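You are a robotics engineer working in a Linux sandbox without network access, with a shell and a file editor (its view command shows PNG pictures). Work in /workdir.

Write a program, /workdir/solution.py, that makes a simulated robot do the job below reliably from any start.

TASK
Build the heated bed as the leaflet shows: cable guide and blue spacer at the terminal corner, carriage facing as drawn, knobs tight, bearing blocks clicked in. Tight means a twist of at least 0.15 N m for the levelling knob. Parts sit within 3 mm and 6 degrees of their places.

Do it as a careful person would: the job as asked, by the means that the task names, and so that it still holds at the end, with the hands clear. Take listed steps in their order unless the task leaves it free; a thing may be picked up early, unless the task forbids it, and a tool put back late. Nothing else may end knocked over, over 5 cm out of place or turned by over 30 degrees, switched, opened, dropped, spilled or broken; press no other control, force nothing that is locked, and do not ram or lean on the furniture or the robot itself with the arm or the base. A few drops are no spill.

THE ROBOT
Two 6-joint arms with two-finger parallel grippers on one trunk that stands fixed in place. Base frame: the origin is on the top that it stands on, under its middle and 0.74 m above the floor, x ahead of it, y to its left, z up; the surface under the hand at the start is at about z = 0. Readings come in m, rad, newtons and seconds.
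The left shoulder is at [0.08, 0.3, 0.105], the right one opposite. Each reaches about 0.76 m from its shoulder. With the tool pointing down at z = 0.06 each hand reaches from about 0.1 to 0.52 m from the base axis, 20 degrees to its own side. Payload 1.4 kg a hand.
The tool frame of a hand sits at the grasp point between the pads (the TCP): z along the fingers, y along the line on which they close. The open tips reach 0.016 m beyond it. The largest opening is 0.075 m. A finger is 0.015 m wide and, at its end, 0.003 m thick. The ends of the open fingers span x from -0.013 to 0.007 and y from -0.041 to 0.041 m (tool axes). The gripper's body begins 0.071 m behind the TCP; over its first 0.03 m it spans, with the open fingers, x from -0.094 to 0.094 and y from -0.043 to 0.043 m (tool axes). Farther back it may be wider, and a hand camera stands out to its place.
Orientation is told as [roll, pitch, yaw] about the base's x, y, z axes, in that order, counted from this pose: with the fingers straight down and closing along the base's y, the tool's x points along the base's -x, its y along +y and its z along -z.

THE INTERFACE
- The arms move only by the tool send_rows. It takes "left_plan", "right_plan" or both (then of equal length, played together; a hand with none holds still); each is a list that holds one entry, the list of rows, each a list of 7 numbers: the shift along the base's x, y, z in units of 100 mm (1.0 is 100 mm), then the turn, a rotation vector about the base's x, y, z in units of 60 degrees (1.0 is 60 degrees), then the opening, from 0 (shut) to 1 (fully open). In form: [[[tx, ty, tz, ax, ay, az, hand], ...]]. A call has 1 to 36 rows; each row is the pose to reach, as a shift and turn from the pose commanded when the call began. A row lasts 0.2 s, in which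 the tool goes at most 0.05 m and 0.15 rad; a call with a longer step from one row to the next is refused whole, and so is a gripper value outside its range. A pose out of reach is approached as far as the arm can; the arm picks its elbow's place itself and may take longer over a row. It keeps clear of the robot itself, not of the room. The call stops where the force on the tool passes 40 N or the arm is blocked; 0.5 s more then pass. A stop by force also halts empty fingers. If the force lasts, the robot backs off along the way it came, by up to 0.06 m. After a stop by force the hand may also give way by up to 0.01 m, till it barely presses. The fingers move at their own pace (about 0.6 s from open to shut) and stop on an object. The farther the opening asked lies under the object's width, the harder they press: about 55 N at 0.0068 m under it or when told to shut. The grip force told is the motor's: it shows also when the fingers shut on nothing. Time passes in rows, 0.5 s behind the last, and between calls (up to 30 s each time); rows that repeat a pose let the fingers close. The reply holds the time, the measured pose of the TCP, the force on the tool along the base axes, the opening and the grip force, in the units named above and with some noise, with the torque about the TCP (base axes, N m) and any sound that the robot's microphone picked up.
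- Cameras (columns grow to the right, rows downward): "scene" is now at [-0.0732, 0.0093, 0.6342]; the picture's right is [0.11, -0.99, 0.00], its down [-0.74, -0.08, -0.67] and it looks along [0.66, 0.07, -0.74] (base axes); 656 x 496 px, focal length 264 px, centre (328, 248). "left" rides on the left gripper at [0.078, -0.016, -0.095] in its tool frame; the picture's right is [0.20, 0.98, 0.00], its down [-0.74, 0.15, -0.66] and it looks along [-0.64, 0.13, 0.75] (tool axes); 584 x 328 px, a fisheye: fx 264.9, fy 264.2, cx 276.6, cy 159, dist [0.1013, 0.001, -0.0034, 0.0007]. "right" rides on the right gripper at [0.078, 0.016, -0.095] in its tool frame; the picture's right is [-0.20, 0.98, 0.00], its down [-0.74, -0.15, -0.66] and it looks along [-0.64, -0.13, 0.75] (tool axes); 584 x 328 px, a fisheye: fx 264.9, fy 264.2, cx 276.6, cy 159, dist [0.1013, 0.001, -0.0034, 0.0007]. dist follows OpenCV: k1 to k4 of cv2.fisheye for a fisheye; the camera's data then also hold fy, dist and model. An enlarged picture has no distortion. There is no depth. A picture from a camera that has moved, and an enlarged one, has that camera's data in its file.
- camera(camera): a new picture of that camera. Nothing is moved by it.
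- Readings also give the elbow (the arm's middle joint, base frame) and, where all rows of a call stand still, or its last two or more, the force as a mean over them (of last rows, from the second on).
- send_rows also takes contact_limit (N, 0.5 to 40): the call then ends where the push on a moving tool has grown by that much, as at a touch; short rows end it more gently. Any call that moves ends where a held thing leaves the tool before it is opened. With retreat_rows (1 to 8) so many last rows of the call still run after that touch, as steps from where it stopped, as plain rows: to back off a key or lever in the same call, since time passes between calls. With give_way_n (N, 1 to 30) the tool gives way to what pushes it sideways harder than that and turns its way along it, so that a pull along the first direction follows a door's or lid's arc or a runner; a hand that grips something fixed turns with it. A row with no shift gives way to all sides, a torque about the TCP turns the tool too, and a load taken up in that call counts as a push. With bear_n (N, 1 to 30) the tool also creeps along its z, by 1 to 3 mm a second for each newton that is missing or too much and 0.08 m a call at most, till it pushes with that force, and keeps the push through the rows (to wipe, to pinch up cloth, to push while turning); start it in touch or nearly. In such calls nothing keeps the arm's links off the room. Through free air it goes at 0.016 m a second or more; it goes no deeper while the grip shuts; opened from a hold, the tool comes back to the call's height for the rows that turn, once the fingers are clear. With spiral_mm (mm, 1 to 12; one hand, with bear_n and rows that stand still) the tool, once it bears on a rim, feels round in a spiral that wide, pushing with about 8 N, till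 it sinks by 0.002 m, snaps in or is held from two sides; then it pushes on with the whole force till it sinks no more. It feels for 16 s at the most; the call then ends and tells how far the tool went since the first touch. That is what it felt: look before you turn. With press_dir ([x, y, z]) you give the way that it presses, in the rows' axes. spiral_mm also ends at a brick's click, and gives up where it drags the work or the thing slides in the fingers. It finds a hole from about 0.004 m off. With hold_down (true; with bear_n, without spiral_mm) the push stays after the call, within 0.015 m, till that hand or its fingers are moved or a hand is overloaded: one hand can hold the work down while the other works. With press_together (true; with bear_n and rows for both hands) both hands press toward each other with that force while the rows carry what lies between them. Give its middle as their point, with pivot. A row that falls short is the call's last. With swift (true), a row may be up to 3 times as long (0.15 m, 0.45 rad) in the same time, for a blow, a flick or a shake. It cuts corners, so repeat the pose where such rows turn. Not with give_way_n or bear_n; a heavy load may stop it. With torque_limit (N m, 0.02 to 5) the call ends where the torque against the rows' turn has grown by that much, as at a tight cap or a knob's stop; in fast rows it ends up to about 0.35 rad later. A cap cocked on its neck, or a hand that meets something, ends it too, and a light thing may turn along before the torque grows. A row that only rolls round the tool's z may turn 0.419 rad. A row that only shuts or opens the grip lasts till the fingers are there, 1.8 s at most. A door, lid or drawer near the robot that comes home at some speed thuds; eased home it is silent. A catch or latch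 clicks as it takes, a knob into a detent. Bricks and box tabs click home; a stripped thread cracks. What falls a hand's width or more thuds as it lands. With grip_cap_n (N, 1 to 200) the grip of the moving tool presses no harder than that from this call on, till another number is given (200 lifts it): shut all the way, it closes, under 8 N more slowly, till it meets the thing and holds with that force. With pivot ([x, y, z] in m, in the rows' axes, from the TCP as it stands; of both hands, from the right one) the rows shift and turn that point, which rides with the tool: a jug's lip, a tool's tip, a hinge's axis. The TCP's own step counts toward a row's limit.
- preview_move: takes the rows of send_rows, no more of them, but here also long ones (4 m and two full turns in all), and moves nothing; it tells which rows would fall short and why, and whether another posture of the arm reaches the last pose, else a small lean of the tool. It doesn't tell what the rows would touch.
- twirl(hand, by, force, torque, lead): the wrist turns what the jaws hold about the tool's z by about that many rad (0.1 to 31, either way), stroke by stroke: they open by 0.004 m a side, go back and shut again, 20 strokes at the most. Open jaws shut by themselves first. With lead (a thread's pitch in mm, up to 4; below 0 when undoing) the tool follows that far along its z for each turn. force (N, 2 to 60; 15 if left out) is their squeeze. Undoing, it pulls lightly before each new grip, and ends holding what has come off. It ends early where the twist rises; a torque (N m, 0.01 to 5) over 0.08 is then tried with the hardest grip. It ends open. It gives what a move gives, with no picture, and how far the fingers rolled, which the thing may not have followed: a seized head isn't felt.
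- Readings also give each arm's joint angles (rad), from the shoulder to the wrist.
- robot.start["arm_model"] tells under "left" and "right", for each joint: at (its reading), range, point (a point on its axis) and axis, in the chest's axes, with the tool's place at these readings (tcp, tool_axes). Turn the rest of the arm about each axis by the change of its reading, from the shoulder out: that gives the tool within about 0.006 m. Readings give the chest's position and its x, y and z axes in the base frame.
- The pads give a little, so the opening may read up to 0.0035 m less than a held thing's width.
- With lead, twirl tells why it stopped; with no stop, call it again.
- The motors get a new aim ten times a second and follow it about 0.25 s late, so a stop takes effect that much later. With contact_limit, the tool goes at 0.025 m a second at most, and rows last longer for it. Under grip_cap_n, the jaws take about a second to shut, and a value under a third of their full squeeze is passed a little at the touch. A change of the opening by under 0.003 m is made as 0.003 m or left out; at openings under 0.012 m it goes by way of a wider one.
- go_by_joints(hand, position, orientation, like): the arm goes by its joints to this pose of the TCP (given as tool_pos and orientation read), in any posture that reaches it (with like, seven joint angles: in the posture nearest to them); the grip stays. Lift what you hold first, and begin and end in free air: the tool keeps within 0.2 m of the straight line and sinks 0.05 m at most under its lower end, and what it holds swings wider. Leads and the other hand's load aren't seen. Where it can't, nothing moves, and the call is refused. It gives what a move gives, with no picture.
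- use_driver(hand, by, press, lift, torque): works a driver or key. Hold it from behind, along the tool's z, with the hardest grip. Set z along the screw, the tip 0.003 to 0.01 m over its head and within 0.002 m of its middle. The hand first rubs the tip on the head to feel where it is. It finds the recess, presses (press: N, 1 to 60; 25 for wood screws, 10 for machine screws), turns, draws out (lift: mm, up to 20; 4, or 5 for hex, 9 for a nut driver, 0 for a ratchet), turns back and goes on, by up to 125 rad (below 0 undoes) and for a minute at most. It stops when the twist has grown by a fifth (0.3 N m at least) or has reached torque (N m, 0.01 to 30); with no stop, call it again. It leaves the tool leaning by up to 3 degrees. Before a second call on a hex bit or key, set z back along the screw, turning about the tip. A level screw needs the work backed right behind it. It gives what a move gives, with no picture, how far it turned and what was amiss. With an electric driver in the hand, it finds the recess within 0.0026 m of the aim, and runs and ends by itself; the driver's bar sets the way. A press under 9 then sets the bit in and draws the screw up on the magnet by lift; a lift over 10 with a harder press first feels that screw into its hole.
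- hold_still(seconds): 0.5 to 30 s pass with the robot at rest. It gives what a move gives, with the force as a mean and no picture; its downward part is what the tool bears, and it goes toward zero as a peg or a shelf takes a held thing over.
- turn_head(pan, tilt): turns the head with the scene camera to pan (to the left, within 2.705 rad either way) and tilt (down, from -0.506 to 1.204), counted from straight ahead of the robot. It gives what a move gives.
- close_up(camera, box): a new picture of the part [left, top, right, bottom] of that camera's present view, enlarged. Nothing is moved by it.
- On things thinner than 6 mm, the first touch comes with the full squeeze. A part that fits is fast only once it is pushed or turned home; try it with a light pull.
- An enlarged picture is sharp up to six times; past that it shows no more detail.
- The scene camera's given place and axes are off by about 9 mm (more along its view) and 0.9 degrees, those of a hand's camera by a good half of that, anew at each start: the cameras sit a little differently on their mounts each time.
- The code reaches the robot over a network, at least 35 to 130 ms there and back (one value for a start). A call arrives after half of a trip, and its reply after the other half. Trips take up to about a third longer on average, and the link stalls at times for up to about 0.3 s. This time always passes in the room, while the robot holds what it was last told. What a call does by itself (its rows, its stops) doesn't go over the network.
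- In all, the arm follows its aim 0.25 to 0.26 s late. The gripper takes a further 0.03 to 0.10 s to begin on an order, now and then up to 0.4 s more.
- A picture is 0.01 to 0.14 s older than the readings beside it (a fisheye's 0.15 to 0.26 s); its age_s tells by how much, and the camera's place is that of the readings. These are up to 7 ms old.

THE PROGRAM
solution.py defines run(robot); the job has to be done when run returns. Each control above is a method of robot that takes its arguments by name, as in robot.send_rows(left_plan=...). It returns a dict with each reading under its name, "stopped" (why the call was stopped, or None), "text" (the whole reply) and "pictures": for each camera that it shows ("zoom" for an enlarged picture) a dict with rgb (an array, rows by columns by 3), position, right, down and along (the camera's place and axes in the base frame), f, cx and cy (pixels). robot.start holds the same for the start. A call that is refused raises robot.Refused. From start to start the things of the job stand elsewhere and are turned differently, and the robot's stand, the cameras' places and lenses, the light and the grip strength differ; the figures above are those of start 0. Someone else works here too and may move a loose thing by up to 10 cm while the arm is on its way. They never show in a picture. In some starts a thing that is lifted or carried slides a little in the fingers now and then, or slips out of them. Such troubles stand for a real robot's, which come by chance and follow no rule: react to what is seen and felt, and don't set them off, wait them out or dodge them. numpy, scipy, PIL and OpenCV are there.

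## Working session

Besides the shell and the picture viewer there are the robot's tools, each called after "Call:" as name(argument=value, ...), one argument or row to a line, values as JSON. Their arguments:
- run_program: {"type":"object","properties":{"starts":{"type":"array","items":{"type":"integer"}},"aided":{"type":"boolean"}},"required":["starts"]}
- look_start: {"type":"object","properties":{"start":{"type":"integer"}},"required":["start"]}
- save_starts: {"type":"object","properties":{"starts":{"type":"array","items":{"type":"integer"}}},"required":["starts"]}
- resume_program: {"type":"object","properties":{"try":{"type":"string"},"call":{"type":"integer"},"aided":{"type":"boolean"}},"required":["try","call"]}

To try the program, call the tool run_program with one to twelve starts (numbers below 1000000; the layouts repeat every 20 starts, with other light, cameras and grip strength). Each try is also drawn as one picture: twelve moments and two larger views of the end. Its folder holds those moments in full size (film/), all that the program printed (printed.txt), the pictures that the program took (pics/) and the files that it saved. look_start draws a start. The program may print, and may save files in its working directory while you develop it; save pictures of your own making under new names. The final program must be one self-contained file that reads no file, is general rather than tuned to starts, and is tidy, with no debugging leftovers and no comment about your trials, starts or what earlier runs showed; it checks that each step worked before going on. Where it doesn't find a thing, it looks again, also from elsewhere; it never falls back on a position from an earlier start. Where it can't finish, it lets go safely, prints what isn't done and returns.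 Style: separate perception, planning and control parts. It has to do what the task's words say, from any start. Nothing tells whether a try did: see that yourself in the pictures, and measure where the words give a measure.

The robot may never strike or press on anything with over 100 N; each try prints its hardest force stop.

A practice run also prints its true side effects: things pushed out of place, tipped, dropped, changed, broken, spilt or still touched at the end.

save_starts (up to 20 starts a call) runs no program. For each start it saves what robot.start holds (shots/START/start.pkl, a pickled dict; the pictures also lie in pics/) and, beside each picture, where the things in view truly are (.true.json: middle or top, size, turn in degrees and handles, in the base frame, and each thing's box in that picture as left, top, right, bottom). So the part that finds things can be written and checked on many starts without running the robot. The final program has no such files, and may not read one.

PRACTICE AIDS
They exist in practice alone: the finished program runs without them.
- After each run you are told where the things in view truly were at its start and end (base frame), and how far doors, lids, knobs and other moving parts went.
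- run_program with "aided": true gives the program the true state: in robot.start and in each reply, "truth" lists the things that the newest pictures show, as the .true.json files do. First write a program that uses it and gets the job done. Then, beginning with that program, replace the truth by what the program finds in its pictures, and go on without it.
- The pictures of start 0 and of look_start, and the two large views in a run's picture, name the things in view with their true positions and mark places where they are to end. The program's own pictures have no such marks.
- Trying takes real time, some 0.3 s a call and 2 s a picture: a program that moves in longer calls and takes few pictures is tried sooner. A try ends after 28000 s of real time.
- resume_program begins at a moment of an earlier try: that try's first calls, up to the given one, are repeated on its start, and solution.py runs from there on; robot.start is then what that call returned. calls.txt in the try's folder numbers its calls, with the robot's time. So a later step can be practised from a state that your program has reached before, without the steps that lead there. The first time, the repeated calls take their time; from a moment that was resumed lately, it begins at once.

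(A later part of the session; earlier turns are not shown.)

Call:
run_program(
  starts=[171,173,177,186,187,188,189,193,199],
  aided=true,
)

```text
start 171: the program ran to its end; ended at 1438 s after 1235 calls; force stops 0; side effects: none; picture: runs/055_start171/film.png
truly, at the start (base frame, m): heated bed middle [0.325, -0.08, 0.017], turned -89.0 degrees; cable guide middle [0.179, -0.198, 0.009], turned -160.0 degrees; short spacer middle [0.209, -0.418, 0.007], turned 0.0 degrees; tall spacer middle [0.33, -0.355, 0.009], turned -164.0 degrees; tall spacer middle [0.244, -0.233, 0.009], turned -164.0 degrees; tall spacer middle [0.181, -0.289, 0.009], turned 20.0 degrees; bed carriage middle [0.31, 0.223, 0.014], turned 30.0 degrees; levelling knob middle [0.479, -0.215, 0.007], turned -96.0 degrees; levelling knob middle [0.42, -0.253, 0.007], turned -93.0 degrees; levelling knob middle [0.345, -0.412, 0.007], turned -25.0 degrees; bearing block middle [0.451, -0.312, 0.013], turned -160.0 degrees; bearing block middle [0.457, -0.395, 0.013], turned -96.0 degrees; bearing block middle [0.634, -0.323, 0.013], turned 151.0 degrees; leaflet middle [0.619, -0.06, 0.133], turned -90.0 degrees
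truly, at the end (base frame, m): heated bed middle [0.329, -0.08, 0.017], turned -93.0 degrees; bed carriage middle [0.329, -0.08, 0.036], turned -94.0 degrees; levelling knob middle [0.409, -0.17, 0.032], turned 79.0 degrees; levelling knob middle [0.419, 0.0, 0.032], turned -98.0 degrees; levelling knob middle [0.239, -0.16, 0.032], turned -125.0 degrees; levelling knob middle [0.249, 0.01, 0.032], turned 77.0 degrees; bearing block middle [0.307, -0.043, 0.039], turned -94.0 degrees; bearing block middle [0.355, -0.046, 0.039], turned -94.0 degrees; bearing block middle [0.327, -0.116, 0.039], turned 87.0 degrees
trouble: the left hand was stopped: the held thing left the tool
trouble: the right hand was stopped: the held thing left the tool
trouble: the right hand was stopped: the held thing left the tool
trouble: the right hand was stopped: the held thing left the tool
trouble: the right hand was stopped: the held thing left the tool
trouble: the knob is not seen where it was
undone []

start 173: the program ran to its end; ended at 1536 s after 1395 calls; force stops 0; side effects: none; picture: runs/055_start173/film.png
truly, at the start (base frame, m): heated bed middle [0.327, 0.045, 0.017], turned -89.0 degrees; cable guide middle [0.274, -0.178, 0.009], turned -3.0 degrees; short spacer middle [0.31, -0.35, 0.007], turned -15.0 degrees; tall spacer middle [0.326, -0.213, 0.009], turned 119.0 degrees; tall spacer middle [0.379, -0.164, 0.009], turned -54.0 degrees; tall spacer middle [0.453, -0.183, 0.009], turned -149.0 degrees; bed carriage middle [0.403, 0.35, 0.014], turned -165.0 degrees; levelling knob middle [0.197, -0.14, 0.007], turned -1.0 degrees; levelling knob middle [0.44, -0.128, 0.007], turned 146.0 degrees; levelling knob middle [0.349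, -0.274, 0.007], turned -107.0 degrees; levelling knob middle [0.404, -0.341, 0.007], turned -126.0 degrees; bearing block middle [0.514, -0.091, 0.013], turned -127.0 degrees; bearing block middle [0.535, -0.217, 0.013], turned 21.0 degrees; bearing block middle [0.589, -0.321, 0.013], turned 165.0 degrees; leaflet middle [0.658, 0.031, 0.133], turned -90.0 degrees
truly, at the end (base frame, m): heated bed middle [0.327, 0.043, 0.017], turned -91.0 degrees; bed carriage middle [0.327, 0.044, 0.036], turned -91.0 degrees; levelling knob middle [0.413, 0.127, 0.032], turned 34.0 degrees; levelling knob middle [0.243, 0.129, 0.032], turned -175.0 degrees; levelling knob middle [0.41, -0.043, 0.032], turned 168.0 degrees; levelling knob middle [0.24, -0.041, 0.032], turned -129.0 degrees; bearing block middle [0.303, 0.08, 0.039], turned -92.0 degrees; bearing block middle [0.351, 0.079, 0.039], turned 89.0 degrees; bearing block middle [0.326, 0.008, 0.039], turned -92.0 degrees; filament guide middle [0.285, -0.852, 0.045], turned -90.0 degrees; spool roller middle [0.285, -0.904, 0.02], turned 0.0 degrees
trouble: the left hand was stopped: the held thing left the tool
trouble: the right hand was stopped: the held thing left the tool
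trouble: the right hand was stopped: the held thing left the tool
trouble: the right hand was stopped: the held thing left the tool
trouble: the right hand was stopped: the held thing left the tool
undone []

start 177: the program ran to its end; ended at 1408 s after 1239 calls; force stops 0; side effects: none; picture: runs/055_start177/film.png
truly, at the start (base frame, m): heated bed middle [0.309, 0.154, 0.017], turned -95.0 degrees; cable guide middle [0.255, -0.124, 0.009], turned 159.0 degrees; short spacer middle [0.183, -0.145, 0.007], turned -90.0 degrees; tall spacer middle [0.172, -0.085, 0.009], turned 147.0 degrees; tall spacer middle [0.204, -0.046, 0.009], turned 64.0 degrees; tall spacer middle [0.33, -0.166, 0.009], turned -29.0 degrees; bed carriage middle [0.289, 0.467, 0.014], turned 53.0 degrees; levelling knob middle [0.318, -0.238, 0.007], turned 154.0 degrees; levelling knob middle [0.368, -0.019, 0.007], turned -79.0 degrees; levelling knob middle [0.429, -0.131, 0.007], turned -89.0 degrees; levelling knob middle [0.391, -0.194, 0.007], turned -109.0 degrees; bearing block middle [0.474, 0.005, 0.013], turned -169.0 degrees; bearing block middle [0.461, -0.06, 0.013], turned -15.0 degrees; bearing block middle [0.562, -0.209, 0.013], turned 164.0 degrees; leaflet middle [0.607, 0.171, 0.133], turned -88.0 degrees
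truly, at the end (base frame, m): heated bed middle [0.307, 0.157, 0.017], turned -95.0 degrees; tall spacer middle [0.385, 0.065, 0.013], turned -5.0 degrees; bed carriage middle [0.307, 0.157, 0.036], turned -95.0 degrees; levelling knob middle [0.216, 0.079, 0.032], turned 159.0 degrees; levelling knob middle [0.23, 0.248, 0.032], turned -135.0 degrees; levelling knob middle [0.399, 0.234, 0.032], turned -25.0 degrees; levelling knob middle [0.385, 0.065, 0.032], turned -49.0 degrees; bearing block middle [0.287, 0.195, 0.039], turned 85.0 degrees; bearing block middle [0.334, 0.19, 0.039], turned -94.0 degrees; bearing block middle [0.304, 0.121, 0.039], turned -96.0 degrees; filament guide middle [0.235, -0.752, 0.045], turned -90.0 degrees; spool roller middle [0.235, -0.804, 0.02], turned 0.0 degrees; roller rest middle [0.235, -0.81, 0.011], turned -90.0 degrees; spool roller middle [0.235, -0.859, 0.02], turned 0.0 degrees; sample spool middle [0.39, -0.81, 0.075], turned -90.0 degrees; spool chock middle [0.39, -0.81, 0.013], turned -90.0 degrees
trouble: the left hand was stopped: the held thing left the tool
trouble: the left hand was stopped: the held thing left the tool
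trouble: the bearing block is not seen where it was
trouble: the left hand was stopped: the held thing left the tool
undone []

start 186: the program ran to its end; ended at 1779 s after 1632 calls; force stops 0; side effects: none; picture: runs/055_start186/film.png
truly, at the start (base frame, m): heated bed middle [0.351, 0.022, 0.017], turned -6.0 degrees; cable guide middle [0.263, -0.214, 0.009], turned -114.0 degrees; short spacer middle [0.34, -0.367, 0.007], turned -54.0 degrees; tall spacer middle [0.053, -0.157, 0.009], turned -105.0 degrees; tall spacer middle [0.184, -0.093, 0.009], turned -92.0 degrees; tall spacer middle [0.345, -0.21, 0.009], turned -91.0 degrees; bed carriage middle [0.242, 0.346, 0.014], turned -98.0 degrees; levelling knob middle [0.386, -0.43, 0.007], turned -94.0 degrees; levelling knob middle [0.38, -0.146, 0.007], turned -79.0 degrees; levelling knob middle [0.271, -0.141, 0.007], turned -76.0 degrees; levelling knob middle [0.474, -0.3, 0.007], turned -66.0 degrees; bearing block middle [0.441, -0.165, 0.013], turned -110.0 degrees; bearing block middle [0.445, -0.217, 0.013], turned -22.0 degrees; bearing block middle [0.479, -0.367, 0.013], turned -74.0 degrees; leaflet middle [0.603, -0.003, 0.133], turned -92.0 degrees
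truly, at the end (base frame, m): heated bed middle [0.355, 0.033, 0.017], turned -9.0 degrees; tall spacer middle [0.257, -0.038, 0.013], turned -92.0 degrees; tall spacer middle [0.425, -0.065, 0.013], turned 37.0 degrees; tall spacer middle [0.452, 0.104, 0.013], turned -56.0 degrees; bed carriage middle [0.355, 0.033, 0.036], turned -9.0 degrees; levelling knob middle [0.258, -0.038, 0.032], turned 8.0 degrees; levelling knob middle [0.284, 0.13, 0.032], turned -34.0 degrees; levelling knob middle [0.304, 0.022, 0.038], turned -73.0 degrees; levelling knob middle [0.452, 0.103, 0.032], turned -78.0 degrees; bearing block middle [0.441, -0.165, 0.013], turned -110.0 degrees; bearing block middle [0.445, -0.217, 0.013], turned -22.0 degrees; bearing block middle [0.479, -0.367, 0.013], turned -74.0 degrees; filament guide middle [0.235, -0.902, 0.045], turned -90.0 degrees
trouble: the right hand was stopped: the held thing left the tool
trouble: the left hand was stopped: the held thing left the tool
trouble: the orange spacer 1 does not go on
trouble: the left hand was stopped: the held thing left the tool
trouble: the orange spacer is not seen where it was
trouble: the left hand was stopped: the held thing left the tool
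trouble: the left hand was stopped: the held thing left the tool
trouble: the t2 knob is not seen where it was
trouble: the knob is not seen where it was
trouble: the t4 knob is not seen where it was
trouble: the knob is not seen where it was
trouble: the t3 knob is not seen where it was
trouble: the t3 knob is not seen where it was
trouble: the knob is not seen where it was
trouble: the knob is not seen where it was
trouble: the t2 knob is not seen where it was
trouble: no hand can take the knob where it lies and bring it to its place
trouble: the t4 knob is not seen where it was
trouble: the t4 knob is not seen where it was
trouble: the t4 knob is not seen where it was
undone ['knob 3', 'bearing block 1', 'bearing block 2', 'bearing block 3']

start 187: the program ran to its end; ended at 419 s after 439 calls; force stops 0; side effects: none; picture: runs/055_start187/film.png
truly, at the start (base frame, m): heated bed middle [0.296, 0.052, 0.017], turned -88.0 degrees; cable guide middle [0.276, -0.111, 0.009], turned 55.0 degrees; tall spacer middle [0.247, -0.196, 0.009], turned -38.0 degrees; tall spacer middle [0.29, -0.176, 0.009], turned -109.0 degrees; tall spacer middle [0.166, -0.202, 0.009], turned -53.0 degrees; bed carriage middle [0.416, 0.381, 0.014], turned 128.0 degrees; levelling knob middle [0.235, -0.402, 0.007], turned 72.0 degrees; levelling knob middle [0.472, -0.077, 0.007], turned 36.0 degrees; levelling knob middle [0.45, -0.235, 0.007], turned 43.0 degrees; levelling knob middle [0.364, -0.279, 0.007], turned -25.0 degrees; bearing block middle [0.473, -0.158, 0.013], turned -30.0 degrees; bearing block middle [0.456, -0.301, 0.013], turned 76.0 degrees; bearing block middle [0.608, -0.283, 0.013], turned -4.0 degrees; leaflet middle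 [0.628, 0.014, 0.133], turned -88.0 degrees
truly, at the end (base frame, m): heated bed middle [0.296, 0.052, 0.017], turned -88.0 degrees; cable guide middle [0.388, 0.139, 0.013], turned -88.0 degrees; short spacer middle [0.294, -0.191, 0.008], turned 30.0 degrees; tall spacer middle [0.247, -0.196, 0.009], turned -38.0 degrees; tall spacer middle [0.29, -0.176, 0.009], turned -109.0 degrees; tall spacer middle [0.166, -0.202, 0.009], turned -53.0 degrees; bed carriage middle [0.416, 0.381, 0.014], turned 128.0 degrees; levelling knob middle [0.235, -0.402, 0.007], turned 72.0 degrees; levelling knob middle [0.472, -0.077, 0.007], turned 36.0 degrees; levelling knob middle [0.45, -0.235, 0.007], turned 43.0 degrees; levelling knob middle [0.364, -0.279, 0.007], turned -25.0 degrees; bearing block middle [0.473, -0.158, 0.013], turned -30.0 degrees; bearing block middle [0.456, -0.301, 0.013], turned 76.0 degrees; bearing block middle [0.608, -0.283, 0.013], turned -4.0 degrees; filament guide middle [0.285, -0.852, 0.045], turned -90.0 degrees
trouble: the right hand was stopped: the held thing left the tool
trouble: the right hand was stopped: the arm fell short
trouble: the right hand was stopped: the held thing left the tool
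trouble: the blue spacer has moved
trouble: the blue spacer is not seen where it was
trouble: the blue spacer is not seen where it was
trouble: the blue spacer has moved
trouble: the blue spacer has moved
trouble: the fingers met something on their way to the blue spacer
trouble: the blue spacer is not seen where it was
trouble: the blue spacer is not seen where it was
trouble: the fingers met something on their way to the blue spacer
trouble: the blue spacer is not seen where it was
undone ['blue spacer', 'orange spacer 1', 'orange spacer 2', 'orange spacer 3', 'carriage', 'knob 1', 'knob 2', 'knob 3', 'knob 4', 'bearing block 1', 'bearing block 2', 'bearing block 3']

start 188: the program ran to its end; ended at 1508 s after 1365 calls; force stops 0; side effects: none; picture: runs/055_start188/film.png
truly, at the start (base frame, m): heated bed middle [0.301, 0.032, 0.017], turned -101.0 degrees; cable guide middle [0.054, -0.106, 0.009], turned 101.0 degrees; short spacer middle [0.074, -0.433, 0.007], turned -4.0 degrees; tall spacer middle [0.138, -0.188, 0.009], turned -53.0 degrees; tall spacer middle [0.295, -0.125, 0.009], turned -28.0 degrees; tall spacer middle [0.283, -0.199, 0.009], turned -19.0 degrees; bed carriage middle [0.247, 0.317, 0.014], turned 25.0 degrees; levelling knob middle [0.329, -0.463, 0.007], turned 11.0 degrees; levelling knob middle [0.402, -0.177, 0.007], turned -22.0 degrees; levelling knob middle [0.214, -0.161, 0.007], turned 108.0 degrees; levelling knob middle [0.451, -0.344, 0.007], turned -72.0 degrees; bearing block middle [0.524, -0.184, 0.013], turned 41.0 degrees; bearing block middle [0.516, -0.291, 0.013], turned 172.0 degrees; bearing block middle [0.288, -0.323, 0.013], turned -67.0 degrees; leaflet middle [0.59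, 0.094, 0.133], turned -80.0 degrees
truly, at the end (base frame, m): heated bed middle [0.301, 0.036, 0.017], turned -104.0 degrees; bed carriage middle [0.301, 0.036, 0.036], turned -104.0 degrees; levelling knob middle [0.363, -0.067, 0.032], turned 95.0 degrees; levelling knob middle [0.404, 0.098, 0.032], turned -5.0 degrees; levelling knob middle [0.239, 0.139, 0.032], turned 84.0 degrees; levelling knob middle [0.198, -0.026, 0.032], turned -62.0 degrees; bearing block middle [0.292, 0.001, 0.039], turned 76.0 degrees; bearing block middle [0.286, 0.077, 0.039], turned -104.0 degrees; bearing block middle [0.333, 0.065, 0.039], turned 76.0 degrees; filament guide middle [0.235, -0.902, 0.045], turned -90.0 degrees
trouble: the left hand was stopped: the held thing left the tool
trouble: the left hand was stopped: the held thing left the tool
trouble: the right hand was stopped: the held thing left the tool
trouble: the right hand was stopped: the held thing left the tool
trouble: the fingers did not close on the knob
trouble: the right hand was stopped: the held thing left the tool
trouble: the knob is not seen where it was
undone []

start 189: the program ran to its end; ended at 3482 s after 2875 calls; force stops 0; side effects: none; picture: runs/055_start189/film.png
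truly, at the start (base frame, m): heated bed middle [0.386, 0.05, 0.017], turned -80.0 degrees; cable guide middle [0.354, -0.176, 0.009], turned -21.0 degrees; short spacer middle [0.254, -0.258, 0.007], turned -115.0 degrees; tall spacer middle [0.184, -0.229, 0.009], turned -9.0 degrees; tall spacer middle [0.441, -0.118, 0.009], turned 100.0 degrees; tall spacer middle [0.329, -0.284, 0.009], turned 69.0 degrees; bed carriage middle [0.333, 0.353, 0.014], turned -91.0 degrees; levelling knob middle [0.318, -0.39, 0.007], turned -171.0 degrees; levelling knob middle [0.425, -0.171, 0.007], turned -34.0 degrees; levelling knob middle [0.404, -0.263, 0.007], turned 50.0 degrees; levelling knob middle [0.42, -0.334, 0.007], turned -173.0 degrees; bearing block middle [0.621, -0.143, 0.013], turned -174.0 degrees; bearing block middle [0.507, -0.236, 0.013], turned 171.0 degrees; bearing block middle [0.475, -0.409, 0.013], turned -65.0 degrees; leaflet middle [0.644, 0.11, 0.133], turned -95.0 degrees
truly, at the end (base frame, m): heated bed middle [0.401, 0.047, 0.017], turned -86.0 degrees; cable guide middle [0.487, 0.14, 0.012], turned -81.0 degrees; tall spacer middle [0.322, -0.044, 0.013], turned 43.0 degrees; bed carriage middle [0.401, 0.048, 0.036], turned -86.0 degrees; levelling knob middle [0.318, -0.39, 0.007], turned -171.0 degrees; levelling knob middle [0.479, 0.139, 0.032], turned 150.0 degrees; levelling knob middle [0.404, -0.263, 0.007], turned 50.0 degrees; levelling knob middle [0.42, -0.334, 0.007], turned -173.0 degrees; bearing block middle [0.621, -0.143, 0.013], turned -174.0 degrees; bearing block middle [0.507, -0.236, 0.013], turned 171.0 degrees; bearing block middle [0.475, -0.409, 0.013], turned -65.0 degrees; filament guide middle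 [0.285, -0.852, 0.045], turned -90.0 degrees; spool roller middle [0.285, -0.904, 0.02], turned 0.0 degrees; roller rest middle [0.285, -0.91, 0.011], turned -90.0 degrees
trouble: the right hand was stopped: the held thing left the tool
trouble: the right hand was stopped: the held thing left the tool
trouble: the left hand was stopped: the held thing left the tool
trouble: the left hand was stopped: the held thing left the tool
trouble: the knob 1 is not seen in its place
trouble: the knob 1 is not seen in its place
trouble: the knob 1 does not get tight
trouble: the knob 1 does not get tight
trouble: the knob 1 does not get tight
trouble: the knob 1 does not get tight
trouble: the knob 1 does not get tight
trouble: the knob 1 does not get tight
trouble: the knob 1 does not get tight
trouble: the knob 1 does not get tight
trouble: the knob 1 does not get tight
undone ['knob 1', 'knob 2', 'knob 3', 'knob 4', 'bearing block 1', 'bearing block 2', 'bearing block 3']

start 193: the program ran to its end; ended at 1549 s after 1393 calls; force stops 0; side effects: none; picture: runs/055_start193/film.png
truly, at the start (base frame, m): heated bed middle [0.327, 0.045, 0.017], turned -89.0 degrees; cable guide middle [0.274, -0.178, 0.009], turned -3.0 degrees; short spacer middle [0.31, -0.35, 0.007], turned -15.0 degrees; tall spacer middle [0.326, -0.213, 0.009], turned 119.0 degrees; tall spacer middle [0.379, -0.164, 0.009], turned -54.0 degrees; tall spacer middle [0.453, -0.183, 0.009], turned -149.0 degrees; bed carriage middle [0.403, 0.35, 0.014], turned -165.0 degrees; levelling knob middle [0.197, -0.14, 0.007], turned -1.0 degrees; levelling knob middle [0.44, -0.128, 0.007], turned 146.0 degrees; levelling knob middle [0.349, -0.274, 0.007], turned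 -107.0 degrees; levelling knob middle [0.404, -0.341, 0.007], turned -126.0 degrees; bearing block middle [0.514, -0.091, 0.013], turned -127.0 degrees; bearing block middle [0.535, -0.217, 0.013], turned 21.0 degrees; bearing block middle [0.589, -0.321, 0.013], turned 165.0 degrees; leaflet middle [0.658, 0.031, 0.133], turned -90.0 degrees
truly, at the end (base frame, m): heated bed middle [0.326, 0.047, 0.017], turned -91.0 degrees; bed carriage middle [0.327, 0.047, 0.036], turned -91.0 degrees; levelling knob middle [0.413, 0.131, 0.032], turned 43.0 degrees; levelling knob middle [0.41, -0.039, 0.032], turned -131.0 degrees; levelling knob middle [0.24, -0.037, 0.032], turned -38.0 degrees; levelling knob middle [0.243, 0.133, 0.032], turned -99.0 degrees; bearing block middle [0.351, 0.083, 0.039], turned -90.0 degrees; bearing block middle [0.303, 0.084, 0.039], turned 89.0 degrees; bearing block middle [0.326, 0.011, 0.039], turned -91.0 degrees; filament guide middle [0.285, -0.852, 0.045], turned -90.0 degrees; spool roller middle [0.285, -0.904, 0.02], turned 0.0 degrees
trouble: the left hand was stopped: the held thing left the tool
trouble: the right hand was stopped: the held thing left the tool
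trouble: the right hand was stopped: the held thing left the tool
trouble: the right hand was stopped: the held thing left the tool
trouble: the right hand was stopped: the held thing left the tool
trouble: a pose is out of the arm's reach
trouble: the bearing block is not seen where it was
undone []

start 199: the program ran to its end; ended at 1626 s after 1463 calls; force stops 0; side effects: none; picture: runs/055_start199/film.png
truly, at the start (base frame, m): heated bed middle [0.289, 0.024, 0.017], turned -7.0 degrees; cable guide middle [0.072, -0.052, 0.009], turned -114.0 degrees; short spacer middle [0.193, -0.424, 0.007], turned -162.0 degrees; tall spacer middle [0.167, -0.21, 0.009], turned 164.0 degrees; tall spacer middle [0.355, -0.146, 0.009], turned -88.0 degrees; tall spacer middle [0.209, -0.131, 0.009], turned -129.0 degrees; bed carriage middle [0.349, 0.334, 0.014], turned 40.0 degrees; levelling knob middle [0.23, -0.303, 0.007], turned 176.0 degrees; levelling knob middle [0.379, -0.204, 0.007], turned -90.0 degrees; levelling knob middle [0.274, -0.157, 0.007], turned -90.0 degrees; levelling knob middle [0.473, -0.338, 0.007], turned -77.0 degrees; bearing block middle [0.468, -0.147, 0.013], turned -56.0 degrees; bearing block middle [0.447, -0.271, 0.013], turned -120.0 degrees; bearing block middle [0.53, -0.297, 0.013], turned -26.0 degrees; leaflet middle [0.608, -0.031, 0.133], turned -88.0 degrees
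truly, at the end (base frame, m): heated bed middle [0.292, 0.021, 0.017], turned -11.0 degrees; bed carriage middle [0.292, 0.022, 0.036], turned -11.0 degrees; levelling knob middle [0.192, -0.045, 0.032], turned -141.0 degrees; levelling knob middle [0.226, 0.122, 0.032], turned -66.0 degrees; levelling knob middle [0.359, -0.079, 0.032], turned -43.0 degrees; levelling knob middle [0.392, 0.088, 0.032], turned -50.0 degrees; bearing block middle [0.327, 0.015, 0.039], turned -11.0 degrees; bearing block middle [0.261, 0.053, 0.039], turned -12.0 degrees; bearing block middle [0.252, 0.006, 0.039], turned 168.0 degrees; filament guide middle [0.235, -0.902, 0.045], turned -90.0 degrees
trouble: no clear way for the hand
trouble: the left hand was stopped: the held thing left the tool
trouble: the left hand was stopped: the held thing left the tool
trouble: the left hand was stopped: the held thing left the tool
trouble: the right hand was stopped: the held thing left the tool
trouble: the knob 1 is not seen in its place
trouble: the knob is not seen where it was
trouble: the right hand was stopped: the held thing left the tool
undone []
```

```bash
cd /workdir && ls && wc -l src/*.py && cat dev/x16.py && cat dev/sum.sh && ls runs | tail -15
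```

```text
dev
pics
runs
shots
solution.py
src
src_048
src_053
start0
   235 src/00_head.py
   251 src/10_models.py
   174 src/20_fit.py
   183 src/30_find.py
   113 src/35_bench.py
   113 src/40_arm.py
   373 src/50_plan.py
   259 src/60_hand.py
   676 src/70_job.py
  2377 total


def run(robot):
    job = begin(robot)
    try:
        undone = job.build()
        job.leave()
        print("undone", undone)
        checkpoint(job, "end")
        verdict(job)
    except Exception:
        log(traceback.format_exc())
        print("failed")
#!/bin/bash
# sum.sh run : short summary of each try
for d in runs/$1*; do echo "$d: $(grep -c STALL $d/log.txt) stalls; $(grep -c relay $d/log.txt) relaylegs; $(grep CHECKPOINT $d/log.txt | tail -1)"; grep "TROUBLE" $d/log.txt | uniq -c | cut -c1-150; done
054_start180
054_start181
054_start182
054_start183
054_start184
054_start185
055_start171
055_start173
055_start177
055_start186
055_start187
055_start188
055_start189
055_start193
055_start199
```

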